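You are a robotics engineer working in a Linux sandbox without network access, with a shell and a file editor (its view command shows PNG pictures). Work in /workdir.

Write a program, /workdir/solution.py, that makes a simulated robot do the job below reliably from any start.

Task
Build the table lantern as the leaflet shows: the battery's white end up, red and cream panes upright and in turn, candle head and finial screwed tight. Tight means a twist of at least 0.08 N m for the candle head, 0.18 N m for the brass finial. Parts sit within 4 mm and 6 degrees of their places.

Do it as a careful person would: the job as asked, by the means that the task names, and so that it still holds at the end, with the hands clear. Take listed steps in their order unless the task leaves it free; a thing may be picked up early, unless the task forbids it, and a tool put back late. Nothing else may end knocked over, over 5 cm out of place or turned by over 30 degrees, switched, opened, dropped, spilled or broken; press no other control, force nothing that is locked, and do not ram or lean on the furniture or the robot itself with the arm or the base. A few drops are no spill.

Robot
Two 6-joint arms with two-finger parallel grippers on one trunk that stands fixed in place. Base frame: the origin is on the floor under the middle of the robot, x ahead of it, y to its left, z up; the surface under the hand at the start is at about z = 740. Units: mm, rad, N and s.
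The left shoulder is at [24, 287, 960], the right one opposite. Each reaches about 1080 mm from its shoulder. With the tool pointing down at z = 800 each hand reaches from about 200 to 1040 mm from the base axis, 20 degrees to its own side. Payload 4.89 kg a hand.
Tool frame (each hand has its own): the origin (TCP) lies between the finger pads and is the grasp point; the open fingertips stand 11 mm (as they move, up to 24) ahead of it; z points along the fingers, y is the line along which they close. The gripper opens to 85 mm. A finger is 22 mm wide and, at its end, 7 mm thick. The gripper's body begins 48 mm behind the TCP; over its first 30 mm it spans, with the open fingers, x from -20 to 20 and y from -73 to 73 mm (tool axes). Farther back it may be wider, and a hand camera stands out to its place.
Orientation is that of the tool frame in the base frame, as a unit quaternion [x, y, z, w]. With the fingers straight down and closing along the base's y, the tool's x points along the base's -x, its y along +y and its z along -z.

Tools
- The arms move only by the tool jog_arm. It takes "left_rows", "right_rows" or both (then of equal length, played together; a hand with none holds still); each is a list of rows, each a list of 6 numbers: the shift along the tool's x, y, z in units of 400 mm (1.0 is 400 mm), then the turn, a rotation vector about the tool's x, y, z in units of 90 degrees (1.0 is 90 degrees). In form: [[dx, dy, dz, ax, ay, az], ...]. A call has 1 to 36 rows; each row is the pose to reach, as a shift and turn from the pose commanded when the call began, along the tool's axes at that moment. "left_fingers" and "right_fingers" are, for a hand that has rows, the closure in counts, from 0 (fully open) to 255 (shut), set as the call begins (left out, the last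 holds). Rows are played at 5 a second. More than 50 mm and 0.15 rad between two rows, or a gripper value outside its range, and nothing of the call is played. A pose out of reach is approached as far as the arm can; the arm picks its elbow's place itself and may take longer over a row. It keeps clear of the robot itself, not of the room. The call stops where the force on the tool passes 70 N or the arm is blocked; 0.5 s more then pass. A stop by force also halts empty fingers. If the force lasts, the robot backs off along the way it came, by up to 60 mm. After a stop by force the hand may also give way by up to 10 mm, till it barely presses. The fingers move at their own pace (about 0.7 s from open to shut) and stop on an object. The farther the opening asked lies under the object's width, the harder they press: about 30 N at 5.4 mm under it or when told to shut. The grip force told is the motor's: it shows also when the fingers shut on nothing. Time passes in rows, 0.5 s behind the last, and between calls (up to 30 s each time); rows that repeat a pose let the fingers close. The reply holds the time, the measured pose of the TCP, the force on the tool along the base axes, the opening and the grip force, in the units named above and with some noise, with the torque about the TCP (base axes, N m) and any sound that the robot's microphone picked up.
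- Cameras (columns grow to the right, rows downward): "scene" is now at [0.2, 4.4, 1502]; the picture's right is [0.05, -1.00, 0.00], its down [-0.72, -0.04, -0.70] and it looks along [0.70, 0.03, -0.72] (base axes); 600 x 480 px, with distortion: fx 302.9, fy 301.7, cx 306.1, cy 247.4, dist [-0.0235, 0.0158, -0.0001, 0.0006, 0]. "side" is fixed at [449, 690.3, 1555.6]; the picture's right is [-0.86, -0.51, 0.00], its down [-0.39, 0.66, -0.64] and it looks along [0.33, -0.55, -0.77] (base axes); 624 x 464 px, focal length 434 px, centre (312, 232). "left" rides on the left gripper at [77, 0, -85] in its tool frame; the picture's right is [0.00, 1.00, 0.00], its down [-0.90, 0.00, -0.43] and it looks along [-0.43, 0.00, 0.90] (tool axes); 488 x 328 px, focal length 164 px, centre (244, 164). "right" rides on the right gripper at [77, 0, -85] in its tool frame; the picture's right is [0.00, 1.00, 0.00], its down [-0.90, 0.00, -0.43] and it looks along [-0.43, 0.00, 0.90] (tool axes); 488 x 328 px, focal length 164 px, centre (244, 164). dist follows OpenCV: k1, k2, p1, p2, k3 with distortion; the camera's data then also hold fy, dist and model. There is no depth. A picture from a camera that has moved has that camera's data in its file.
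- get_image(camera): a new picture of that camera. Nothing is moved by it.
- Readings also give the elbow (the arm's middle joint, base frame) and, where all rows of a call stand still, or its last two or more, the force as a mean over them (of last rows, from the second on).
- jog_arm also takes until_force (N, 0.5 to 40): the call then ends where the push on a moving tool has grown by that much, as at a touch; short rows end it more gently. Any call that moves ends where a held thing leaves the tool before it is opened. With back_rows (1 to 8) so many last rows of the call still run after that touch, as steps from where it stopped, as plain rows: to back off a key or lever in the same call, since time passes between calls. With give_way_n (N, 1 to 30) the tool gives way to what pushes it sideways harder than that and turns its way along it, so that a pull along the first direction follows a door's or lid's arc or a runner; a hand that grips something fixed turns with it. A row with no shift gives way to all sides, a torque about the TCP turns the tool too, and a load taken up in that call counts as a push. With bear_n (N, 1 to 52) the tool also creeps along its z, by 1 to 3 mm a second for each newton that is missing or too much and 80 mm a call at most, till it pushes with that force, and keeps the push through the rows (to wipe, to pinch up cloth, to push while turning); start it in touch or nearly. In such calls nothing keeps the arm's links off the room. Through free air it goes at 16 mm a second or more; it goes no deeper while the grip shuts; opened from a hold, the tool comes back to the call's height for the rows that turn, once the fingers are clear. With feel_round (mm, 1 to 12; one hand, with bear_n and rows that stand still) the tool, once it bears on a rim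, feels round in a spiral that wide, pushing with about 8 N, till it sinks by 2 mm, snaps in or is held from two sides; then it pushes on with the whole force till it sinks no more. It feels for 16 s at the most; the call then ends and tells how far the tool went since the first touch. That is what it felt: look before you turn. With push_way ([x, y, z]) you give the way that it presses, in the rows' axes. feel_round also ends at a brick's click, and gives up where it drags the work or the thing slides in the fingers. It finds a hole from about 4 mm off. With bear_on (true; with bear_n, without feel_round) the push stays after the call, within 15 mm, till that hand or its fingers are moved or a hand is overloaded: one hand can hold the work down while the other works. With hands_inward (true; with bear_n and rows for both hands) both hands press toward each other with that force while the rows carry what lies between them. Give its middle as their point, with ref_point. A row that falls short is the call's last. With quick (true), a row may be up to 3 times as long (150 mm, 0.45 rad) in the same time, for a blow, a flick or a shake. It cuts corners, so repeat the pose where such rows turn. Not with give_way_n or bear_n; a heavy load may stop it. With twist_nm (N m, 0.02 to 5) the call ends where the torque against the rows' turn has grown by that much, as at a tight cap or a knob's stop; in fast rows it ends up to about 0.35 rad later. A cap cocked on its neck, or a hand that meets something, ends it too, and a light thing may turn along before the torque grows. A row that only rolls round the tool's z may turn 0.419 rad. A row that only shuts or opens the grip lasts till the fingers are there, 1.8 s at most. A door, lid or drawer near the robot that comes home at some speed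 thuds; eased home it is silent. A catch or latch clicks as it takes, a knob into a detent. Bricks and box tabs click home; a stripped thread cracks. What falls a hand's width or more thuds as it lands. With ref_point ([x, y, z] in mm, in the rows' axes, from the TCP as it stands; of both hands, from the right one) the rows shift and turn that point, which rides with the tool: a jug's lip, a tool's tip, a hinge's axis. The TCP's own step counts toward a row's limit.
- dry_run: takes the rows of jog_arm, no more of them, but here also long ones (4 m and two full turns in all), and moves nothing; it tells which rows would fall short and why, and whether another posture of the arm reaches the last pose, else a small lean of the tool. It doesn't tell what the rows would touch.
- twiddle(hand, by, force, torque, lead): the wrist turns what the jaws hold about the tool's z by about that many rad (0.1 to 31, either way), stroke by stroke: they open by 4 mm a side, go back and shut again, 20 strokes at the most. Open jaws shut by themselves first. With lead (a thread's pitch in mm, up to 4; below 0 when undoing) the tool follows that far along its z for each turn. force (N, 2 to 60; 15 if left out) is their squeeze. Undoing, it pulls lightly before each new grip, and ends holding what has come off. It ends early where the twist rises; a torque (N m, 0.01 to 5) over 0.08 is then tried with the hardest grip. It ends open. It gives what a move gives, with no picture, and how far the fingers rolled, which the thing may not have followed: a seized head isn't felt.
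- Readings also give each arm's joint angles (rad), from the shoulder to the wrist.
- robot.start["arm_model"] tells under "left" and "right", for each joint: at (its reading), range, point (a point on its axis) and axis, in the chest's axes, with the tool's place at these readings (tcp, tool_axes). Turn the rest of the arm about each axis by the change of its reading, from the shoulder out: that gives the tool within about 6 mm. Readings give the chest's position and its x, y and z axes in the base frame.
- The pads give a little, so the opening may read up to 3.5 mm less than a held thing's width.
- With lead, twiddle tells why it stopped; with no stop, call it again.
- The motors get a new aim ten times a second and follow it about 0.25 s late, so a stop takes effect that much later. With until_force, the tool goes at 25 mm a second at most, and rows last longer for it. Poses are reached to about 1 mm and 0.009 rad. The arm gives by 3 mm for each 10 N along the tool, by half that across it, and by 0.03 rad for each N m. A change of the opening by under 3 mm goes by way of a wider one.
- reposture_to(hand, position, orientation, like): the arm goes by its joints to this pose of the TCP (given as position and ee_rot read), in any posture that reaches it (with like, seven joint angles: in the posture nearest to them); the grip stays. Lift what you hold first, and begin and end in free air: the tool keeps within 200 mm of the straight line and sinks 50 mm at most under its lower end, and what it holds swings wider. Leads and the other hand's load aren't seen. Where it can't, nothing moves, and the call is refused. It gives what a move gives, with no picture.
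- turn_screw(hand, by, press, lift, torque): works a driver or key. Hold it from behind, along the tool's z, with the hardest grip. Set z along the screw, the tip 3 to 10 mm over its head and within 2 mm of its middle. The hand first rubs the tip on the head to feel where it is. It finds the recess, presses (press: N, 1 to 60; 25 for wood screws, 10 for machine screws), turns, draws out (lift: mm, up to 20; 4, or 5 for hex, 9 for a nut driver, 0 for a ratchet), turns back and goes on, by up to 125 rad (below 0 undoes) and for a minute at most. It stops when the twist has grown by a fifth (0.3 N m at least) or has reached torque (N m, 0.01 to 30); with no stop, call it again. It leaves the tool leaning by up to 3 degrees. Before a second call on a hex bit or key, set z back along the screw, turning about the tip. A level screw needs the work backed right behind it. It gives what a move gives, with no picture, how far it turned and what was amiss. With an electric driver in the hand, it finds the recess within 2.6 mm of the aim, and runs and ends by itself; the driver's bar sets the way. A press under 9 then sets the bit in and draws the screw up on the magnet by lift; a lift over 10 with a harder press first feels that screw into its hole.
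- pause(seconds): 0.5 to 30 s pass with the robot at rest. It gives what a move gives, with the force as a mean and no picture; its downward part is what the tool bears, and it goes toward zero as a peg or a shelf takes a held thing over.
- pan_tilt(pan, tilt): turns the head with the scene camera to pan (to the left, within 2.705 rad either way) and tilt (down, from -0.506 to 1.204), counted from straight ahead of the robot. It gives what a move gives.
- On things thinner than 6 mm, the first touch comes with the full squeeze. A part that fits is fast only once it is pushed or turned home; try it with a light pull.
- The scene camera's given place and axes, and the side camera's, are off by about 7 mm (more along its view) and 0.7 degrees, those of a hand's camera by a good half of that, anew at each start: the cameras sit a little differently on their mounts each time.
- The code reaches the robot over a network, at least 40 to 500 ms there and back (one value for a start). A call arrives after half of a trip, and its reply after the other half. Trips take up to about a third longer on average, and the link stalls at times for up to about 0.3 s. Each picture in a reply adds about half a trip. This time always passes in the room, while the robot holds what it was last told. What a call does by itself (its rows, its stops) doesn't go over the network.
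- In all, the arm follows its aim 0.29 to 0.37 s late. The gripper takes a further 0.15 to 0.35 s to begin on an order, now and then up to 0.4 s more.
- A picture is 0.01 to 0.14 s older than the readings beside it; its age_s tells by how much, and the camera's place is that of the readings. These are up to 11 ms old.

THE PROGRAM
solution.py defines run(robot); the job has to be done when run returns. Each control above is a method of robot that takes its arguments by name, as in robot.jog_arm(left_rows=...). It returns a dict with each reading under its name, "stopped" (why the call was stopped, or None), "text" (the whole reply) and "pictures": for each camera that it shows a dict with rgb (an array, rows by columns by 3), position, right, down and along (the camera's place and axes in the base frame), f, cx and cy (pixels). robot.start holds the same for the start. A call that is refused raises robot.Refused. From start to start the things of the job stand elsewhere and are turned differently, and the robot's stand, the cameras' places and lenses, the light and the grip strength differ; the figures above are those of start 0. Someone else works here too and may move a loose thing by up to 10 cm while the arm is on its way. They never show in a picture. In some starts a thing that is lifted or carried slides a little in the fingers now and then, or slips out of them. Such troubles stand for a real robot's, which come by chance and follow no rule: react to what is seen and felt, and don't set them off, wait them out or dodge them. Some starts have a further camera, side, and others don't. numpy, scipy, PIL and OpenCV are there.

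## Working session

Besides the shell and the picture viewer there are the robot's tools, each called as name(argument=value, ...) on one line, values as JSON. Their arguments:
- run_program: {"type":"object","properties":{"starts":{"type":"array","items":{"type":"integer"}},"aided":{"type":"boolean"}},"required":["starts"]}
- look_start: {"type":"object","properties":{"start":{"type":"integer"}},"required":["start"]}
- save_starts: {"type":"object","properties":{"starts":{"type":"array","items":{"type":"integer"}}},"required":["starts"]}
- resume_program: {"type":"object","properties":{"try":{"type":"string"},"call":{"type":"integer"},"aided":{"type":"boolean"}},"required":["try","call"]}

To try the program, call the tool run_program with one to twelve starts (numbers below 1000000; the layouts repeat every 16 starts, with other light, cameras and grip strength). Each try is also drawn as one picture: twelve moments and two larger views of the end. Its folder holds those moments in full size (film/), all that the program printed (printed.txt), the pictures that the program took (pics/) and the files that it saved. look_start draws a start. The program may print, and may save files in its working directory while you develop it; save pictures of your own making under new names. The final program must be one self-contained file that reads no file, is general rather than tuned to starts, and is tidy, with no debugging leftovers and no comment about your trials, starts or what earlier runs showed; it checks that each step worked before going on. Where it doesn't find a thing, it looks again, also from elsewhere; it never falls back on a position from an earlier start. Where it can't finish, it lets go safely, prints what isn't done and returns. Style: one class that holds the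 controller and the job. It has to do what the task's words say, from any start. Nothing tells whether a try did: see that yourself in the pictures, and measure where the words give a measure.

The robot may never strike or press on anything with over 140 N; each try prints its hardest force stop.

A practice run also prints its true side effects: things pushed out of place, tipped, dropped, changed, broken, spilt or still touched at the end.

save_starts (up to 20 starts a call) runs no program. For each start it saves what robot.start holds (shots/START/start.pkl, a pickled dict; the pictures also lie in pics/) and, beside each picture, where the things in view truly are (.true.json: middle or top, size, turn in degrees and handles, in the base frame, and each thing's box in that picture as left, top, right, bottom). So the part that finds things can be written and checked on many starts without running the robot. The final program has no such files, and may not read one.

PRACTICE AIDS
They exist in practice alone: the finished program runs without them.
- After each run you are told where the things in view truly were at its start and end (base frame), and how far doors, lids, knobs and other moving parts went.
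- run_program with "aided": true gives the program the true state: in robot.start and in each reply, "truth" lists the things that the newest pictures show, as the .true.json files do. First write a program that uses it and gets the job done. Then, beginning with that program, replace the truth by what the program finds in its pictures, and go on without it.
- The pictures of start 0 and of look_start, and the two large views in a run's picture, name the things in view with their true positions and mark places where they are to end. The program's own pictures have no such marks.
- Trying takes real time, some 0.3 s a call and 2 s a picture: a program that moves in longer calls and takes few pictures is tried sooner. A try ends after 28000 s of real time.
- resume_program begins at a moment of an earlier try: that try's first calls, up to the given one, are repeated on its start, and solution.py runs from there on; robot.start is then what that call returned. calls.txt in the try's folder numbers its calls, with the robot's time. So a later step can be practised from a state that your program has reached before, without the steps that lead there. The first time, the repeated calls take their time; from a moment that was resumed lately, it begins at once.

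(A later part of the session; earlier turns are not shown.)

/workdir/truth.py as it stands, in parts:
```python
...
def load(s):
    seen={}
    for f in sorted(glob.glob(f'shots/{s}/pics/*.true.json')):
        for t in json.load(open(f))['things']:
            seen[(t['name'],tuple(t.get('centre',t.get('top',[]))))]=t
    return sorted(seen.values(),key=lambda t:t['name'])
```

```bash
cd /workdir && ls && cat src/a_geometry.py
```

```text
c1.py
cal0.py
cal1.py
crop.py
dv.py
lib0.py
lib1.py
m1.py
m2.py
m3.py
m4.py
mont.py
mount0_left.npy
mount0_right.npy
pics
runs
shots
show.py
solution.py
src
start0
t1.py
truth.py
v
vis0.py
"""Builds the table lantern in the leaflet's order, by sight and by touch.

Every part has a small 3D model. Parts are found by their colours, measured by fitting the model's
edges to the hand cameras' pictures, and measured again in the fingers before they are set in.
Lengths are in mm, angles in degrees, and poses are 4x4 matrices in the robot's base frame.
"""
import itertools
from types import SimpleNamespace as Record

import cv2
import numpy as np
from scipy import ndimage
from scipy.spatial import ConvexHull
from scipy.spatial.transform import Rotation

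TABLE = 740.0
HANDS = ("left", "right")


# ---------------------------------------------------------------- poses

def shift(x=0.0, y=0.0, z=0.0):
    pose = np.eye(4)
    pose[:3, 3] = x, y, z
    return pose


def twist(offset, rotvec):
    pose = shift(*offset)
    pose[:3, :3] = Rotation.from_rotvec(rotvec).as_matrix()
    return pose


def turn(axis, degrees):
    return twist((0, 0, 0), np.eye(3)["xyz".index(axis)] * np.radians(degrees))


def upright(x, y, z, yaw=0.0):
    return shift(x, y, z) @ turn("z", yaw)


def inverse(pose):
    return np.linalg.inv(pose)


def carry(pose, points):
    return np.asarray(points, float) @ pose[:3, :3].T + pose[:3, 3]


def rotvec_of(pose):
    return Rotation.from_matrix(pose[:3, :3]).as_rotvec()


def yaw_of(pose):
    return np.degrees(np.arctan2(-pose[0, 1], pose[1, 1]))


def lean_of(pose):
    return np.degrees(np.arccos(np.clip(pose[2, 2], -1, 1)))


def wrap(degrees, period=360.0):
    return (degrees + period / 2) % period - period / 2


def unit(vectors):
    return vectors / np.maximum(np.linalg.norm(vectors, axis=-1, keepdims=True), 1e-9)


def ramp(values, low, high):
    return np.clip((values - low) / (high - low), 0, 1)


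def nudged(pose, step, pivot):
    """The pose shifted by step[:3] and turned about a pivot by the rotation vector step[3:]."""
    return twist(pivot + step[:3], step[3:]) @ shift(*-pivot) @ pose


def downward(yaw=0.0, tilt=0.0):
    """Tool axes with the fingers down, tilted away from the side that the camera is on."""
    return turn("z", yaw) @ turn("y", 180 - tilt)


# ---------------------------------------------------------------- models

def ring(sides, radius, z):
    angles = np.arange(sides) * 2 * np.pi / sides
    return np.c_[radius * np.cos(angles), radius * np.sin(angles), np.full(sides, float(z))]


def lathe(sides, *profile):
    """The rings of a convex solid round the z axis, from (radius, z) pairs."""
    return np.array([ring(sides, radius, z) for radius, z in profile])


def prism(outline, *heights):
    return np.array([[(x, y, z) for x, y in outline] for z in heights], float)


def box(length, width, bottom, top):
    x, y = length / 2, width / 2
    return prism([(x, y), (-x, y), (-x, -y), (x, -y)], bottom, top)


def mirrored(half):
    """An outline from its half on the side of positive y."""
    return list(half) + [(x, -y) for x, y in reversed(half) if y > 0]


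def planes_of(points):
    return np.unique(ConvexHull(np.reshape(points, (-1, 3))).equations.round(4), axis=0)


def edges_of(rings, lid=True):
    """The edges of a solid as (start, end, normal of one face, normal of the other)."""
    along = np.roll(rings, -1, axis=1)
    faces = unit(np.cross(along[:-1] - rings[:-1], rings[1:] - rings[:-1]))
    cap = unit(np.cross(rings[0, 1] - rings[0, 0], rings[0, 2] - rings[0, 1]))
    caps = np.broadcast_to(cap, rings[:1].shape)
    stack = np.concatenate([-caps, faces, caps])
    rims = np.stack([rings, along, stack[:-1], stack[1:]], axis=2)[:None if lid else -1]
    rails = np.stack([rings[:-1], rings[1:], faces, np.roll(faces, 1, axis=1)], axis=2)
    return np.concatenate([rims.reshape(-1, 4, 3), rails.reshape(-1, 4, 3)])


def outline_edges(loop):
    up = np.broadcast_to([0.0, 0.0, 1.0], loop.shape)
    return np.stack([loop, np.roll(loop, -1, axis=0), up, up], axis=1)


def model(bodies, marks=(), fill=(), lid=True, step=6.0, **facts):
    """A part's model: convex bodies, outlines on its top faces, and bodies without clear edges."""
    samples = []
    edges = [edges_of(body, lid) for body in bodies] + [outline_edges(mark) for mark in marks]
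    for start, end, one, other in np.concatenate(edges):
        count = max(1, int(np.linalg.norm(end - start) / step))
        samples += [(start + (end - start) * (k + 0.5) / count, unit(end - start), one, other)
                    for k in range(count)]
    points, tangents, one, other = np.array(samples).transpose(1, 0, 2)
    bend = (one * other).sum(1)
    solids = list(bodies) + list(fill)
    corners = np.concatenate([solid.reshape(-1, 3) for solid in solids])
    return Record(points=points, tangents=tangents, one=one, other=other,
                  sharp=(bend < 0.8) | (bend > 0.9999), solids=solids,
                  planes=[planes_of(solid) for solid in solids], height=corners[:, 2].max(),
                  radius=np.hypot(*corners[:, :2].T).max(), **facts)


def disc(radii, z, sides=6):
    return np.concatenate([ring(sides, radius, z) for radius in radii])


POST_OUTLINE = mirrored([(9.5, 0), (2.0, 13.0), (-9.5, 6.4)])
POST_TOP = mirrored([(9.5, 0), (2.0, 13.0), (-1.2, 11.1), (1.7, 6.1), (-3.2, 3.3), (-6.1, 8.3),
                     (-9.5, 6.4)])
SOCKET = prism(mirrored([(81.0, 0), (73.1, 13.75), (60.5, 6.9)]), 24)[0]
POST_RACK = [upright(x, y, 6, 180) for x in (-27, 27) for y in (-70, 0, 70)]
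PANE_RACK = [upright(0, y, 6) for y in (87.5, 52.5, 17.5, -17.5, -52.5, -87.5)]
POST_SEATS = [turn("z", 60 * k) @ shift(70.5, 0, 6) for k in range(6)]
LEAFLET_LEAN = turn("y", 28)

MODELS = {
    "base": model(
        [lathe(6, (95, 0), (95, 24)), lathe(24, (12.5, 30), (12.5, 65))],
        [carry(turn("z", 60 * k), SOCKET) for k in range(6)] + [ring(16, 8, 65)],
        [lathe(16, (21.5, 24), (21.5, 28), (19, 30))], period=60,
        colours=[("wood", disc((45, 86), 24), 1), ("brass", disc((16,), 30), 0.6),
                 ("wood", carry(turn("z", 30), disc((100,), 12)), -0.6)]),
    "crown": model(
        [lathe(6, (93, 0), (93, 20)), lathe(6, (14, 20), (14, 61))],
        fill=[lathe(8, (3.5, 61), (3.5, 78))], period=60,
        colours=[("wood", disc((18, 45, 65, 84), 20), 1), ("brass", disc((16,), 30), -1),
                 ("wood", carry(turn("z", 30), disc((98,), 10)), -0.6)]),
    "roof": model(
        [lathe(6, (102, 0), (102, 3)), lathe(6, (27, 32), (27, 44))], [ring(6, 14.8, 44)],
        [lathe(6, (100, 3), (60, 13)), lathe(6, (60, 13), (27, 32))], period=60,
        colours=[("green", carry(turn("z", 15), disc((50, 80), 12, 12)), 1),
                 ("green", carry(turn("z", 30), disc((104,), 0)), -0.6)]),
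    "battery": model(
        [lathe(16, (7, 0), (7, 48))], step=4, period=0,
        colours=[("blue", np.array([(0, 0, 8), (0, 0, 16), (0, 0, 24)]), 1),
                 ("blue", disc((28,), 16), -1)]),
    "candle head": model(
        [lathe(24, (17, 0), (17, 40))], fill=[lathe(8, (2, 40), (4.6, 49), (0.5, 64))], period=0,
        colours=[("white", disc((11,), 40), 1), ("white", disc((34,), 30, 10), -1),
                 ("paper", disc((34,), 30, 10), -1)]),
    "chimney": model(
        [lathe(24, (26.5, 0), (26.5, 100))], period=0,
        colours=[("frost", np.concatenate([disc((14,), z) for z in (15, 50, 85)]), 1),
                 ("frost", disc((70,), 50, 10), -1)]),
    "finial": model(
        [lathe(24, (18, 0), (18, 3), (13, 7)), lathe(24, (13, 7), (13, 20), (5, 26))],
        fill=[lathe(8, (5, 26), (6.5, 29), (1, 35))], period=0,
        colours=[("brass", disc((0, 9), 12), 1), ("brass", disc((34,), 8, 10), -1),
                 ("wood", disc((34,), 8, 10), -1), ("pine", disc((34,), 8, 10), -0.5)]),
    "post": model(
        [prism(POST_OUTLINE, 0, 142)], [prism(POST_TOP, 142)[0]], lid=False, step=5, period=360,
        colours=[("wood", np.array([(0, 0, z) for z in range(35, 140, 20)]), 1)]),
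    "pane": model([box(60, 4, 0, 125)], period=180, colours=[]),
    "post rack": model(
        [box(104, 204, 0, 24)], step=12, period=180,
        colours=[("wood", np.array([carry(seat, (0, 0, z)) for seat in POST_RACK
                                    for z in (45, 85, 125)]), 1),
                 ("pine", box(80, 70, 24, 24)[0], 0.5), ("pine", box(90, 190, 24, 24)[0], 0.5)]),
    "pane rack": model(
        [box(80, 220, 0, 24)], step=12, period=360,
        colours=[("red", np.array([carry(seat, (x, 0, z)) for seat in PANE_RACK[:3]
                                   for x in (-20, 20) for z in (40, 100)]), 0.7),
                 ("yellow", np.array([carry(seat, (x, 0, 124)) for seat in PANE_RACK
                                      for x in (-20, 0, 20)]), 1),
                 ("pine", np.array([(x, y, 22) for x in (-35, 35)
                                    for y in range(-100, 101, 40)]), 1)]),
    "leaflet": model(
        [carry(LEAFLET_LEAN, box(2, 420, 0, 300))], step=15, period=360,
        colours=[("paper", carry(LEAFLET_LEAN, [(0, y, z) for y in range(-200, 201, 50)
                                                for z in (12, 95, 185, 285)]), 1),
                 ("paper", np.array([(-22, y, 0) for y in range(-200, 201, 50)]), -0.6),
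                 ("paper", carry(LEAFLET_LEAN, [(0, y, z) for y in (-232, 232)
                                                for z in (10, 40, 70)]), -0.5)]),
}

CAMERA_MOUNT = shift(76.6, 0, -84.7) @ turn("y", -25.51) @ turn("z", 90)


def fingertips(opening):
    """How far the fingertips stand ahead of the tool's origin."""
    return np.sqrt(57.15 ** 2 - (opening / 2 - 5.6) ** 2) - 32.6


def hand_solids(opening):
    """Convex bodies that cover the gripper, in the tool's frame."""
    inner, tip = opening / 2, fingertips(opening)
    knuckle = -70 - 25 * (opening / 85) ** 2
    finger = [(11.5, [(inner, tip), (inner + 7, tip), (inner + 13, tip - 7), (inner + 13, tip - 38),
                      (inner, tip - 38)]),
              (14, [(inner, tip - 37), (inner + 14, tip - 37), (inner + 33, tip - 46),
                    (70, knuckle), (30, -95), (inner, tip - 50)]),
              (19.5, [(inner + 1, tip - 46), (inner + 12, tip - 42), (22, -90), (6, -85)])]
    solids = [np.array([(x, side * y, z) for x in (-half, half) for y, z in outline])
              for half, outline in finger for side in (-1, 1)]
    return solids + [box(40, 76, -100, -48), lathe(12, (39, -280), (39, -95)),
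                     carry(shift(-45), box(26, 38, -124, -80)),
                     carry(shift(68), box(62, 32, -122, -80))]


def surface_points(solid, step):
    """Points all over a convex body's surface."""
    corners = solid.reshape(-1, 3)
    points = []
    for a, b, c in corners[ConvexHull(corners).simplices]:
        count = int(max(np.linalg.norm(b - a), np.linalg.norm(c - a), np.linalg.norm(c - b)) / step) + 1
        points += [a + (b - a) * i / count + (c - a) * j / count
                   for i in range(count + 1) for j in range(count + 1 - i)]
    points = np.array(points)
    return points[np.unique((points / step * 1.5).round(), axis=0, return_index=True)[1]]


def hidden(points, eye, planes, grow):
    """Which points a convex body, grown by a margin, hides from the eye."""
    start = points @ planes[:, :3].T + planes[:, 3] - grow
    rate = (eye - points) @ planes[:, :3].T
    crossing = -start / np.where(np.abs(rate) < 1e-9, 1e-9, rate)
    enters = np.where(rate < 0, crossing, 0).max(axis=1)
    leaves = np.where(rate >= 0, crossing, 1).min(axis=1)
    return np.maximum(enters, 0) < np.minimum(leaves, 1)
```

```bash
cd /workdir && cat src/b_vision.py && cat dv.py t1.py truth.py mont.py
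```

```text
# ---------------------------------------------------------------- pictures

def make_view(picture, lens, opening):
    """A hand camera's picture. Its lens record holds the corrections that calibration finds."""
    axes = np.array([picture["right"], picture["down"], picture["along"]], float).T
    told = twist(picture["position"], Rotation.from_matrix(axes).as_rotvec())
    rgb = cv2.GaussianBlur(np.asarray(picture["rgb"], np.float32), (0, 0), 0.6)
    return Record(rgb=rgb, told=told, tool=told @ inverse(CAMERA_MOUNT), lens=lens, f=picture["f"],
                  centre=np.array([picture["cx"], picture["cy"]]) - 0.5, maps=None,
                  gripper=[planes_of(solid) for solid in hand_solids(opening)[:7]])


def camera_of(view):
    return view.told @ twist(view.lens.error[:3], view.lens.error[3:6])


def project(view, points):
    local = carry(inverse(camera_of(view)), points)
    focal = view.f * (1 + view.lens.error[6])
    return focal * local[..., :2] / np.maximum(local[..., 2:], 1.0) + view.centre


def in_picture(view, pixels, border=3):
    size = np.array(view.rgb.shape[1::-1])
    return ((pixels > border) & (pixels < size - 1 - border)).all(axis=-1)


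def behind_gripper(view, points, grow):
    to_tool = inverse(view.tool)
    local, eye = carry(to_tool, points), carry(to_tool, camera_of(view)[:3, 3])
    return np.any([hidden(local, eye, planes, grow) for planes in view.gripper], axis=0)


def colour_maps(view):
    """How much each pixel looks like each material, judged against the table's own colour."""
    if view.maps is not None:
        return view.maps
    rows, columns = np.mgrid[:view.rgb.shape[0]:2, :view.rgb.shape[1]:2]
    rays = np.dstack([(columns - view.centre[0]) / view.f, (rows - view.centre[1]) / view.f,
                      np.ones(rows.shape)])
    covered = behind_gripper(view, carry(camera_of(view), 400 * rays.reshape(-1, 3)), 4)
    covered = cv2.resize(covered.reshape(rows.shape).astype(np.uint8), view.rgb.shape[1::-1])
    if view.lens.white is None:
        grid = np.array(list(itertools.product(range(600, 950, 10), range(-300, 600, 10), [TABLE])))
        pixels = project(view, grid)
        column, row = pixels[in_picture(view, pixels)].astype(int).T
        seen = view.rgb[row, column][covered[row, column] == 0]
        view.lens.white = np.median(seen[seen[:, 1] > 0.85 * np.median(seen[:, 1])], axis=0)
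    red, light, blue = np.log((view.rgb + 6) / (view.lens.white + 6)).transpose(2, 0, 1)
    warm, sunny = red - light, light - blue
    around = cv2.medianBlur(view.rgb[..., 1].astype(np.uint8), 71)
    contrast = light - np.log((around + 6.0) / (view.lens.white[1] + 6))
    plain = ramp(np.abs(warm), 0.14, 0.07)
    wood = np.maximum(ramp(warm - sunny, 0.1, 0.28), ramp(warm, 0.38, 0.55) * ramp(sunny, 0.8, 0.6))
    view.maps = {
        "wood": wood * ramp(warm, 0.02, 0.1),
        "red": ramp(warm, 0.6, 1.0),
        "green": ramp(-warm, 0.15, 0.35) * ramp(sunny, -0.4, -0.25),
        "blue": ramp(-warm - sunny, 0.2, 0.55) * ramp(-sunny, 0.1, 0.22) * ramp(-warm, 0.04, 0.12),
        "brass": ramp(sunny - warm, 0.2, 0.5) * ramp(warm, -0.1, 0),
        "yellow": ramp(sunny, 0.15, 0.35) * ramp(light, -0.7, -0.35),
        "pine": ramp(warm, 0.07, 0.15) * ramp(sunny, 0.04, 0.14) * (1 - wood),
        "white": ramp(contrast, 0.06, 0.22) * plain * ramp(np.abs(sunny + 0.02), 0.2, 0.1),
        "frost": ramp(-contrast, 0.04, 0.16) * plain * ramp(np.abs(sunny + 0.1), 0.16, 0.08)
        * ramp(light, -1.0, -0.8),
        "paper": ramp(-sunny, 0.06, 0.12) * plain * ramp(light, -0.5, -0.25),
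        "table": ramp(np.abs(warm), 0.1, 0.06) * ramp(np.abs(sunny - 0.05), 0.16, 0.11)
        * ramp(light, -0.8, -0.6),
        "open": 1.0 - covered}
    return view.maps


def colour_score(kind, places, yaw, views):
    """How well the colours in the views agree with a part standing at each of these places."""
    score = 0.0
    for colour, probes, weight in MODELS[kind].colours:
        points = places[:, None] + carry(turn("z", yaw), probes)
        total = count = 0.0
        for view in views:
            maps = colour_maps(view)
            pixels = project(view, points).astype(np.float32)
            seen = cv2.remap(maps["open"].astype(np.float32), pixels, None, cv2.INTER_NEAREST)
            total += (seen * cv2.remap(maps[colour], pixels, None, cv2.INTER_LINEAR)).sum(axis=1)
            count += seen.sum(axis=1)
        score += weight * total / np.maximum(count, 1.5 * len(probes))
    return score / sum(weight for _, _, weight in MODELS[kind].colours if weight > 0)


def colour_candidates(kind, views, allowed, count):
    """The best places on the table for a part, by colour, as (score, pose)."""
    shape = MODELS[kind]
    step = float(np.clip(shape.radius / 8, 4, 14))
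    xs, ys = np.arange(440, 1200, step), np.arange(-620, 860, step)
    places = np.stack(np.meshgrid(xs, ys, [TABLE]), axis=-1).reshape(-1, 3)
    places = places[allowed(places)]
    yaws = [0] if not shape.period else np.arange(-30, 30, 7.5) if shape.period == 60 \
        else np.arange(-36, 37, 6)
    scores = np.array([np.concatenate([colour_score(kind, chunk, yaw, views) for chunk
                                       in np.array_split(places, len(places) // 8000 + 1)])
                       for yaw in yaws])
    best, found = scores.max(axis=0), []
    for _ in range(count):
        index = best.argmax()
        place, yaw, score = places[index], yaws[scores[:, index].argmax()], best[index]
        nearby = place + np.mgrid[-3:4, -3:4, :1].reshape(3, -1).T * step / 3
        for angle in yaw + np.arange(-4.5, 5, 1.5) * bool(shape.period):
            finer = colour_score(kind, nearby, angle, views)
            if finer.max() > score:
                place, yaw, score = nearby[finer.argmax()], angle, finer.max()
        found.append((score, upright(*place, yaw)))
        best = np.where(np.linalg.norm(places - place, axis=1) < shape.radius + 15, -9, best)
    return found


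# ---------------------------------------------------------------- fitting models to edges

def visible_edges(shape, pose, view, others):
    """The model's edge samples that this view shows: points, pixels, and normals in the picture."""
    eye = camera_of(view)[:3, 3]
    own_eye = carry(inverse(pose), eye)
    one = ((own_eye - shape.points) * shape.one).sum(axis=1) > 0
    other = ((own_eye - shape.points) * shape.other).sum(axis=1) > 0
    chosen = np.flatnonzero((one != other) | (one & other & shape.sharp))
    for planes in shape.planes:
        chosen = chosen[~hidden(shape.points[chosen], own_eye, planes, -0.4)]
    points = carry(pose, shape.points[chosen])
    keep = in_picture(view, project(view, points)) & ~behind_gripper(view, points, 2.5)
    for part in others:
        back = inverse(part.pose)
        for planes in MODELS[part.kind].planes:
            keep[keep] = ~hidden(carry(back, points[keep]), carry(back, eye), planes, 0.3)
    chosen, points = chosen[keep], points[keep]
    pixels = project(view, points)
    along = project(view, points + shape.tangents[chosen] @ pose[:3, :3].T) - pixels
    return Record(view=view, points=points, pixels=pixels, normals=unit(along)[:, ::-1] * (-1, 1),
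                  outline=(one != other)[chosen],
                  weight=np.minimum(np.linalg.norm(along, axis=1) * 1.6, 1.0))


def edge_profiles(edges, reach):
    """Edge strength across each sample: offsets in pixels, raw slope, and a share from 0 to 1."""
    offsets = np.arange(-reach - 0.5, reach + 0.51, 0.25)
    across = edges.pixels[:, None] + edges.normals[:, None] * offsets[:, None]
    along = edges.normals[:, None, ::-1] * (1, -1)
    colour = np.mean([cv2.remap(edges.view.rgb, (across + k * along).astype(np.float32), None,
                                cv2.INTER_CUBIC, borderMode=cv2.BORDER_REPLICATE)
                      for k in (-1, 0, 1)], axis=0)
    slope = np.linalg.norm(colour[:, 4:] - colour[:, :-4], axis=2)
    relative = (slope / (colour[:, 2:-2].mean(axis=2) + 30)) ** 2
    return offsets[2:-2], slope, relative / (relative + 0.09 ** 2)


def edge_offsets(edges, reach):
    """Where the picture's edge lies from each sample, in pixels, and how clear it is."""
    offsets, slope, share = edge_profiles(edges, reach + 0.5)
    peaks = (slope[:, 1:-1] >= slope[:, :-2]) & (slope[:, 1:-1] > slope[:, 2:])
    liking = peaks * slope[:, 1:-1] * np.exp(-(offsets[1:-1] / reach) ** 2)
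    rows, best = np.arange(len(slope)), liking.argmax(axis=1) + 1
    before, peak, after = (slope[rows, best + k] for k in (-1, 0, 1))
    between = 0.5 * (before - after) / np.minimum(before - 2 * peak + after, -1e-6)
    return offsets[best] + 0.25 * np.clip(between, -1, 1), share[rows, best] * peaks.any(axis=1)


def edge_jacobians(edges, pivot):
    """How the samples move across their edges with the part's pose and with the lens error."""
    view, camera = edges.view, camera_of(edges.view)
    local = carry(inverse(camera), edges.points)
    outward = ((edges.pixels - view.centre) * edges.normals).sum(axis=1, keepdims=True)
    slope = np.c_[view.f * edges.normals, -outward] / local[:, 2:]
    world = slope @ camera[:3, :3].T
    return (np.c_[world, np.cross(edges.points - pivot, world)],
            np.c_[-slope, np.cross(slope, local), outward])


def freedom(x=0.0, y=0.0, z=0.0, roll=0.0, pitch=0.0, yaw=0.0, axes=np.eye(4)):
    """How far a pose may be off along and about some axes, as a matrix of standard steps."""
    spread = np.r_[x, y, z, np.radians([roll, pitch, yaw])]
    return np.kron(np.eye(2), axes[:3, :3]) * spread


def search_pose(shape, pose, views, spread, pivot, others, random):
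    """The pose within the spread at which the model's edges meet the most edges in the views."""
    sets = [visible_edges(shape, pose, view, others) for view in views]
    sets = [edges for edges in sets if len(edges.points)]
    if not sets:
        return np.zeros(6)
    moves = np.concatenate([edge_jacobians(edges, pivot)[0] for edges in sets]) @ spread
    reach = float(np.clip(np.ceil(2.5 * np.linalg.norm(moves, axis=1).max()), 2, 30))
    share = np.concatenate([edge_profiles(edges, reach)[2] * (edges.weight * (0.5 + edges.outline))[:, None]
                            for edges in sets])
    share = (share - 0.7 * ndimage.uniform_filter1d(share, 21, axis=1)) / len(share)
    tries, rows = np.zeros((1, 6)), np.arange(len(share))
    for scale, count in ((1.1, 2500), (0.3, 800), (0.1, 400)):
        tries = np.r_[tries, tries[random.integers(len(tries), size=count)]
                      + random.normal(size=(count, 6)) * scale * spread.any(axis=0)]
        columns = np.clip(np.rint((tries @ moves.T + reach) * 4).astype(int), 0, share.shape[1] - 1)
        scores = share[rows, columns].sum(axis=1) - 0.004 * (tries ** 2).sum(axis=1)
        tries = tries[np.argsort(-scores)[:12]]
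    return spread @ tries[0]


def fit_pose(kind, pose, views, spread, others=(), pivot=(0, 0, 0), search=True):
    """Fits a model to the views. Gives the pose, the share of its edges found, and its doubt."""
    shape, random = MODELS[kind], np.random.default_rng(0)
    pivot, step = carry(pose, pivot), np.zeros(6)
    for scale in (1.0, 0.35) if search else ():
        step += search_pose(shape, nudged(pose, step, pivot), views, spread * scale,
                            pivot + step[:3], others, random)
    amount, support, seen = np.linalg.pinv(spread) @ step, 0.0, 0
    for reach in (2.5, 2.0, 1.5, 1.5):
        step = spread @ amount
        normal, pull, found, total = np.eye(6), -amount, 0.0, 0.0
        for view in views:
            edges = visible_edges(shape, nudged(pose, step, pivot), view, others)
            if len(edges.points):
                offsets, share = edge_offsets(edges, reach)
                moves = edge_jacobians(edges, pivot + step[:3])[0] @ spread
                counts = edges.weight * (0.5 + 0.5 * edges.outline)
                weights = counts * share / (1 + (offsets / (0.3 * reach)) ** 2) / 0.6 ** 2
                normal += moves.T @ (moves * weights[:, None])
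                pull += moves.T @ (offsets * weights)
                found += (counts * ramp(share, 0.1, 0.4) * ramp(np.abs(offsets), 1.3, 0.6)).sum()
                total += counts.sum()
        amount = amount + np.linalg.solve(normal, pull)
        support, seen = found / max(total, 6.0), total
    return Record(pose=nudged(pose, spread @ amount, pivot), support=support, seen=seen,
                  doubt=spread @ np.linalg.solve(normal, spread.T))


def calibrate(parts, views, others):
    """Adjusts the lenses' errors and the places of these parts together, to fit all the views."""
    lenses = list({id(view.lens): view.lens for view in views}.values())
    lens_spread = np.array([3, 3, 3, 0.006, 0.006, 0.006, 0.01])
    first = 7 * len(lenses)
    for reach in (4.0, 3.0, 2.5, 2.0, 1.5, 1.5, 1.5):
        normal = np.diag(np.r_[np.tile(lens_spread ** -2, len(lenses)),
                               np.tile([0.01, 0.01, 100], len(parts))])
        pull = np.r_[np.concatenate([-lens.error / lens_spread ** 2 for lens in lenses]),
                     np.zeros(3 * len(parts))]
        for (index, part), view in itertools.product(enumerate(parts), views):
            edges = visible_edges(MODELS[part.kind], part.pose, view,
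                                  [other for other in others if other is not part])
            if len(edges.points):
                offsets, share = edge_offsets(edges, reach)
                by_pose, by_lens = edge_jacobians(edges, part.pose[:3, 3])
                at = 7 * [lens is view.lens for lens in lenses].index(True)
                moves = np.zeros((len(offsets), len(pull)))
                moves[:, at:at + 7] = by_lens
                moves[:, first + 3 * index:first + 3 * index + 3] = by_pose[:, (0, 1, 5)]
                weights = (edges.weight * (0.5 + 0.5 * edges.outline) * share
                           / (1 + (offsets / (0.3 * reach)) ** 2) / 0.6 ** 2)
                normal += moves.T @ (moves * weights[:, None])
                pull += moves.T @ (offsets * weights)
        step = np.linalg.solve(normal, pull)
        for lens, change in zip(lenses, step[:first].reshape(-1, 7)):
            lens.error = lens.error + change
        for part, (x, y, yaw) in zip(parts, step[first:].reshape(-1, 3)):
            part.pose = nudged(part.pose, np.array([x, y, 0, 0, 0, yaw]), part.pose[:3, 3])
import pickle,time,sys
exec(open('/workdir/src/a_geometry.py').read()); exec(open('/workdir/src/b_vision.py').read())
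from mont import mont
import truth
np.set_printoptions(suppress=True,linewidth=200,precision=2)
def load(run,lenses=None):
    L=lenses or {h:Record(error=np.zeros(7),white=None) for h in HANDS}
    out=[]
    for s in pickle.load(open(f'/workdir/runs/{run}/shots.pkl','rb')):
        if s['cam'] in L:
            v=make_view(s,L[s['cam']],s[s['cam']+'_grip_width']); v.tag=s['tag']; v.raw=s['rgb']; out.append(v)
    return out,L
def draw(v,items,sc=2,others=(),crop=True,gain=1):
    im=cv2.resize((np.asarray(v.raw)[:,:,::-1]*float(gain)).clip(0,255).astype(np.uint8),None,fx=sc,fy=sc,interpolation=cv2.INTER_CUBIC); al=[]
    for kind,pose in items:
        e=visible_edges(MODELS[kind],pose,v,[o for o in others if o.pose is not pose])
        if not len(e.points): continue
        off,sh=edge_offsets(e,1.5); al.append(e.pixels)
        for p,o,s in zip((e.pixels+.5)*sc-.5,off,sh):
            cv2.circle(im,(int(p[0]*16),int(p[1]*16)),14,(0,255,0) if abs(o)<.9 and s>.25 else (255,0,255),-1,cv2.LINE_AA,4)
    if crop and al:
        al=np.concatenate(al); lo=np.maximum(al.min(0)-12,0)*sc; hi=(al.max(0)+12)*sc
        im=im[int(lo[1]):int(hi[1]),int(lo[0]):int(hi[0])].copy()
    cv2.putText(im,v.tag,(3,14),0,.45,(0,255,255),1)
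    return im
def P(p): return f"({p[0,3]:.1f},{p[1,3]:.1f},{p[2,3]:.1f} y{yaw_of(p):.1f} l{lean_of(p):.1f})"
from dv import *
for s in range(16,24):
    V,L=load(f'007_start{s}'); T=truth.load(s%16)
    tr={'base':'lantern base','crown':'lantern crown','battery':'blue battery','chimney':'frosted chimney','post rack':'lantern post','pane rack':'lantern pane'}
    print('--',s)
    for k in MODELS:
        if k in('post','pane'): continue
        t0=time.time()
        C=colour_candidates(k,V,lambda p:np.ones(len(p),bool),2)
        e=''
        if k in tr:
            c=np.mean([t['centre'] for t in T if t['name'].endswith(tr[k])],0); e=(C[0][1][:2,3]-c[:2]).round(0)
        print(f"{k:11s}",' '.join(f"{sc:.2f}({p[0,3]:.0f},{p[1,3]:.0f},{yaw_of(p):.0f})" for sc,p in C),e,f'{time.time()-t0:.1f}s' if s==16 else '')
import json,glob
def load(s):
    seen={}
    for f in sorted(glob.glob(f'shots/{s}/pics/*.true.json')):
        for t in json.load(open(f))['things']:
            seen[(t['name'],tuple(t.get('centre',t.get('top',[]))))]=t
    return sorted(seen.values(),key=lambda t:t['name'])
import sys, pickle, numpy as np, cv2
def mont(ims, cols):
    h=max(i.shape[0] for i in ims); w=max(i.shape[1] for i in ims)
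    rows=(len(ims)+cols-1)//cols
    o=np.zeros((rows*h,cols*w,3),np.uint8)
    for k,i in enumerate(ims):
        o[k//cols*h:k//cols*h+i.shape[0],k%cols*w:k%cols*w+i.shape[1]]=i
    return o
```

```bash
cd /workdir && cat lib1.py && cat solution.py | tail -60 && ls runs runs/007_start16
```

```text
import numpy as np, pickle, json
from scipy.spatial.transform import Rotation as Rot
DOWN = np.array([[-1., 0, 0], [0, 1, 0], [0, 0, -1]])
def Rz(a):
    return Rot.from_rotvec([0, 0, np.radians(a)]).as_matrix()
def Ry(a):
    return Rot.from_rotvec([0, np.radians(a), 0]).as_matrix()
def down(yaw, pitch=0):
    return Rz(yaw) @ Ry(pitch) @ DOWN
class X:
    def __init__(s, robot):
        s.r = robot; s.last = robot.start; s.shots = []
    def pose(s, h):
        return np.array(s.last[h + '_position'], float), Rot.from_quat(s.last[h + '_ee_rot']).as_matrix()
    def call(s, name, **kw):
        s.last = getattr(s.r, name)(**kw)
        if s.last.get('stopped'): print('STOP', name, s.last['stopped'])
        return s.last
    def move(s, h, p=None, R=None, fingers=None, step=40, hold=0, **kw):
        p0, R0 = s.pose(h)
        p = p0 if p is None else np.array(p, float)
        R = R0 if R is None else R
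        d = R0.T @ (p - p0); w = Rot.from_matrix(R0.T @ R).as_rotvec()
        n = int(max(1, np.ceil(np.linalg.norm(d) / step), np.ceil(np.linalg.norm(w) / 0.14)))
        rows = [list(d * k / n / 400) + list(w * k / n / (np.pi / 2)) for k in range(1, n + 1)]
        rows += [rows[-1]] * hold
        a = {h + '_rows': [[float(v) for v in r] for r in rows]}
        if fingers is not None: a[h + '_fingers'] = int(fingers)
        return s.call('jog_arm', **a, **kw)
    def go(s, h, p=None, R=None, **kw):
        s.move(h, p, R, **kw)
    def shot(s, cam, tag=''):
        r = s.r.get_image(camera=cam)
        pic = r['pictures'][cam]
        d = dict(pic); d['tag'] = tag; d['cam'] = cam
        for k in ('left_position','left_ee_rot','right_position','right_ee_rot','left_grip_width','right_grip_width'):
            d[k] = r.get(k, s.last.get(k))
        d['truth'] = r.get('truth')
        s.shots.append(d)
        return r
    def save(s):
        pickle.dump(s.shots, open('shots.pkl', 'wb'))
    def camlook(s, h, target, dist, yaw, pitch=0):
        """tool pose with the camera's axis through target"""
        R = down(yaw, pitch)
        c = np.array(target) - R @ np.array([-0.431, 0, 0.9023]) * dist
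        return c - R @ np.array([77, 0, -85.]), R
class Y(X):
    def __init__(s, robot):
        X.__init__(s, robot)
        s.cmd = {h: s.pose(h) for h in ('left','right')}
    def raw(s, h, d, w, fingers=None, step=40, hold=0, **kw):
        R0 = s.cmd[h][1]
        dl = R0.T @ d; wl = R0.T @ w
        n = int(max(1, np.ceil(np.linalg.norm(d) / step), np.ceil(np.linalg.norm(w) / 0.14)))
        rows = [list(dl * k / n / 400) + list(wl * k / n / (np.pi / 2)) for k in range(1, n + 1)]
        rows += [rows[-1]] * hold
        a = {h + '_rows': [[float(v) for v in r] for r in rows]}
        if fingers is not None: a[h + '_fingers'] = int(fingers)
        s.cmd[h] = (s.cmd[h][0] + d, Rot.from_rotvec(w).as_matrix() @ R0)
        r = s.call('jog_arm', **a, **kw)
        p, R = s.pose(h)
        if r['stopped'] or kw or np.linalg.norm(p - s.cmd[h][0]) > 5 or np.linalg.norm(Rot.from_matrix(R @ s.cmd[h][1].T).as_rotvec()) > .015:
            s.cmd[h] = (p, R)
        return r
    def move(s, h, p=None, R=None, **kw):
        p0, R0 = s.cmd[h]
        p = p0 if p is None else np.array(p, float)
        R = R0 if R is None else R
        return s.raw(h, p - p0, Rot.from_matrix(R @ R0.T).as_rotvec(), **kw)
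    def fine(s, h, p, R, tol=.4, n=5, **kw):
        p = np.array(p, float)
        s.move(h, p, R, **kw)
        for i in range(n):
            q, Q = s.pose(h); d = p - q; w = Rot.from_matrix(R @ Q.T).as_rotvec()
            if np.linalg.norm(d[:2]) < tol and abs(d[2]) < 1 and np.linalg.norm(w) < .004: break
            s.raw(h, d, w)
        s.cmd[h] = (p, R)
        return i
    def grip(s, h, width):
        return s.raw(h, np.zeros(3), np.zeros(3), fingers=int(np.clip((85.5 - width) / 85.5 * 255, 0, 255)), hold=1)
    def err(s, h, tag=''):
        p, R = s.pose(h); pc, Rc = s.cmd[h]
        print(tag, 't', s.last['time_s'], 'p', p, 'err', (p - pc).round(1), (Rot.from_matrix(R @ Rc.T).as_rotvec()*1000).round(0), 'F', s.last[h+'_wrist_force'], s.last[h+'_moment'], 'w', s.last[h+'_grip_width'], s.last[h+'_gripper_force'], s.extra())
    def extra(s):
        return ' | '.join(l for l in s.last['text'].split('\n') if not l.startswith(('left_','right_','time_s','chest','head pan','left joints','right joints','truth')))[:400]
def Rx(a):
    return Rot.from_rotvec([np.radians(a), 0, 0]).as_matrix()
    def camlook(s, h, target, dist, yaw, pitch=0):
        """tool pose with the camera's axis through target"""
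        R = down(yaw, pitch)
        c = np.array(target) - R @ np.array([-0.431, 0, 0.9023]) * dist
        return c - R @ np.array([77, 0, -85.]), R
class Y(X):
    def __init__(s, robot):
        X.__init__(s, robot)
        s.cmd = {h: s.pose(h) for h in ('left','right')}
    def raw(s, h, d, w, fingers=None, step=40, hold=0, **kw):
        R0 = s.cmd[h][1]
        dl = R0.T @ d; wl = R0.T @ w
        n = int(max(1, np.ceil(np.linalg.norm(d) / step), np.ceil(np.linalg.norm(w) / 0.14)))
        rows = [list(dl * k / n / 400) + list(wl * k / n / (np.pi / 2)) for k in range(1, n + 1)]
        rows += [rows[-1]] * hold
        a = {h + '_rows': [[float(v) for v in r] for r in rows]}
        if fingers is not None: a[h + '_fingers'] = int(fingers)
        s.cmd[h] = (s.cmd[h][0] + d, Rot.from_rotvec(w).as_matrix() @ R0)
        r = s.call('jog_arm', **a, **kw)
        p, R = s.pose(h)
        if r['stopped'] or kw or np.linalg.norm(p - s.cmd[h][0]) > 5 or np.linalg.norm(Rot.from_matrix(R @ s.cmd[h][1].T).as_rotvec()) > .015:
            s.cmd[h] = (p, R)
        return r
    def move(s, h, p=None, R=None, **kw):
        p0, R0 = s.cmd[h]
        p = p0 if p is None else np.array(p, float)
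        R = R0 if R is None else R
        return s.raw(h, p - p0, Rot.from_matrix(R @ R0.T).as_rotvec(), **kw)
    def fine(s, h, p, R, tol=.4, n=5, **kw):
        p = np.array(p, float)
        s.move(h, p, R, **kw)
        for i in range(n):
            q, Q = s.pose(h); d = p - q; w = Rot.from_matrix(R @ Q.T).as_rotvec()
            if np.linalg.norm(d[:2]) < tol and abs(d[2]) < 1 and np.linalg.norm(w) < .004: break
            s.raw(h, d, w)
        s.cmd[h] = (p, R)
        return i
    def grip(s, h, width):
        return s.raw(h, np.zeros(3), np.zeros(3), fingers=int(np.clip((85.5 - width) / 85.5 * 255, 0, 255)), hold=1)
    def err(s, h, tag=''):
        p, R = s.pose(h); pc, Rc = s.cmd[h]
        print(tag, 't', s.last['time_s'], 'p', p, 'err', (p - pc).round(1), (Rot.from_matrix(R @ Rc.T).as_rotvec()*1000).round(0), 'F', s.last[h+'_wrist_force'], s.last[h+'_moment'], 'w', s.last[h+'_grip_width'], s.last[h+'_gripper_force'], s.extra())
    def extra(s):
        return ' | '.join(l for l in s.last['text'].split('\n') if not l.startswith(('left_','right_','time_s','chest','head pan','left joints','right joints','truth')))[:400]
def Rx(a):
    return Rot.from_rotvec([np.radians(a), 0, 0]).as_matrix()
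def run(robot):
    x = Y(robot)
    L='left'; Rr='right'
    for h in (L,Rr):
        p=x.pose(h)[0]; x.move(h,[p[0],p[1],1120])
    x.move(Rr,[450,-480,1120],down(0))
    for k,(p,t) in enumerate([([600,120,1120],12),([730,400,1090],5),([600,600,1120],12)]):
        x.move(L,p,down(0,-t),hold=1); x.shot(L,'s%d'%k)
    x.move(L,[430,620,1120],down(0))
    for k,(p,t) in enumerate([([650,-20,1100],8),([620,-300,1120],12)]):
        x.move(Rr,p,down(0,-t),hold=1); x.shot(Rr,'r%d'%k)
    x.move(Rr,[430,-560,1120],down(0))
    x.call('pan_tilt',pan=.15,tilt=.8); x.shot('scene','scene')
    x.save()
runs:
002_start1
003_start0
004_start0
005_start0
006_start0
007_start16
007_start17
007_start18
007_start19
007_start20
007_start21
007_start22
007_start23

runs/007_start16:
calls.txt
film
film.png
pics
printed.txt
shots.pkl
solution.py
```

View /workdir/start0/pics/000_scene.png

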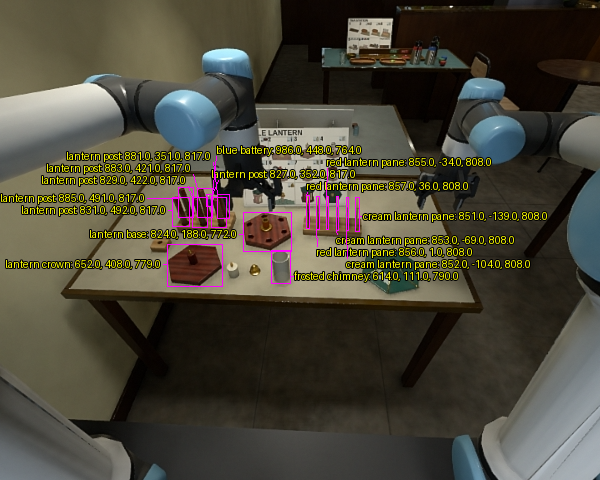

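```bash
cd /workdir && python3 -c "
import truth, numpy as np
for s in range(16):
    T=truth.load(s)
    o={}
    for t in T:
        n=t['name'].split()[-1]
        o.setdefault(n,[]).append(t)
    def m(n): 
        return np.mean([t['centre'][:2] for t in o[n]],0).round().astype(int).tolist() if n in o else None
    print(s,'base',m('base'),'posts',m('post'),'panes',m('pane'),'crown',m('crown'),'chim',m('chimney'),'batt',m('battery'))
print(T[0])
"; ls runs/005_start0/pics | head -80
```

```text
0 base [824, 188] posts [856, 422] panes [854, -52] crown [652, 408] chim [614, 111] batt [986, 448]
1 base [664, 50] posts [812, 286] panes [815, -216] crown [603, 286] chim [598, -125] batt [749, 432]
2 base [836, 143] posts [896, 436] panes [919, -99] crown [706, 383] chim [699, 228] batt [596, 182]
3 base [776, 104] posts [815, 323] panes [775, -148] crown [644, 329] chim [607, 1] batt [845, 522]
4 base [807, 262] posts [832, 507] panes [861, -20] crown [651, 502] chim [591, 203] batt [913, 692]
5 base [782, 278] posts [879, 544] panes [860, -36] crown [701, 504] chim [586, 341] batt [577, 452]
6 base [829, 259] posts [840, 490] panes [860, 22] crown [627, 489] chim [653, 135] batt [865, 646]
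7 base [803, 101] posts [836, 326] panes [842, -194] crown [633, 340] chim [642, 105] batt [762, 592]
8 base [754, 200] posts [861, 449] panes [791, -42] crown [695, 436] chim [637, 50] batt [1021, 486]
9 base [810, 191] posts [865, 449] panes [870, -82] crown [639, 454] chim [596, 217] batt [758, 464]
10 base [766, 60] posts [781, 292] panes [804, -184] crown [593, 301] chim [557, -65] batt [780, 495]
11 base [871, 56] posts [900, 345] panes [926, -228] crown [724, 297] chim [694, -100] batt [731, 525]
12 base [774, 234] posts [796, 548] panes [804, -52] crown [598, 465] chim [621, 163] batt [832, 378]
13 base [790, 136] posts [864, 369] panes [864, -126] crown [677, 403] chim [626, 87] batt [968, 458]
14 base [840, 105] posts [917, 349] panes [918, -181] crown [728, 363] chim [632, 155] batt [677, 555]
15 base [771, 184] posts [848, 441] panes [800, -30] crown [665, 382] chim [618, 68] batt [634, 534]
{'name': 'blue battery', 'centre': [634.0, 534.0, 764.0], 'size': [14.0, 14.0, 49.0], 'yaw': -97.0, 'tilt': 0, 'foot_top_z': [740.0, 789.0], 'box': [373, 408, 384, 422]}
000_left.json
000_left.png
000_right.json
000_right.png
000_scene.json
000_scene.png
000_side.json
000_side.png
004_right.json
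004_right.png
006_right.json
006_right.png
009_right.json
009_right.png
011_right.json
011_right.png
014_right.json
014_right.png
018_right.json
018_right.png
022_right.json
022_right.png
026_right.json
026_right.png
030_right.json
030_right.png
034_right.json
034_right.png
038_right.json
038_right.png
043_left.json
043_left.png
052_left.json
052_left.png
057_left.json
057_left.png
062_right.json
062_right.png
064_right.json
064_right.png
068_right.json
068_right.png
072_right.json
072_right.png
090_left.json
090_left.png
098_left.json
098_left.png
103_left.json
103_left.png
108_right.json
108_right.png
110_right.json
110_right.png
113_right.json
113_right.png
117_right.json
117_right.png
133_left.json
133_left.png
141_left.json
141_left.png
145_left.json
145_left.png
150_right.json
150_right.png
152_right.json
152_right.png
156_right.json
156_right.png
159_right.json
159_right.png
175_left.json
175_left.png
180_left.json
180_left.png
185_left.json
185_left.png
189_right.json
189_right.png
```

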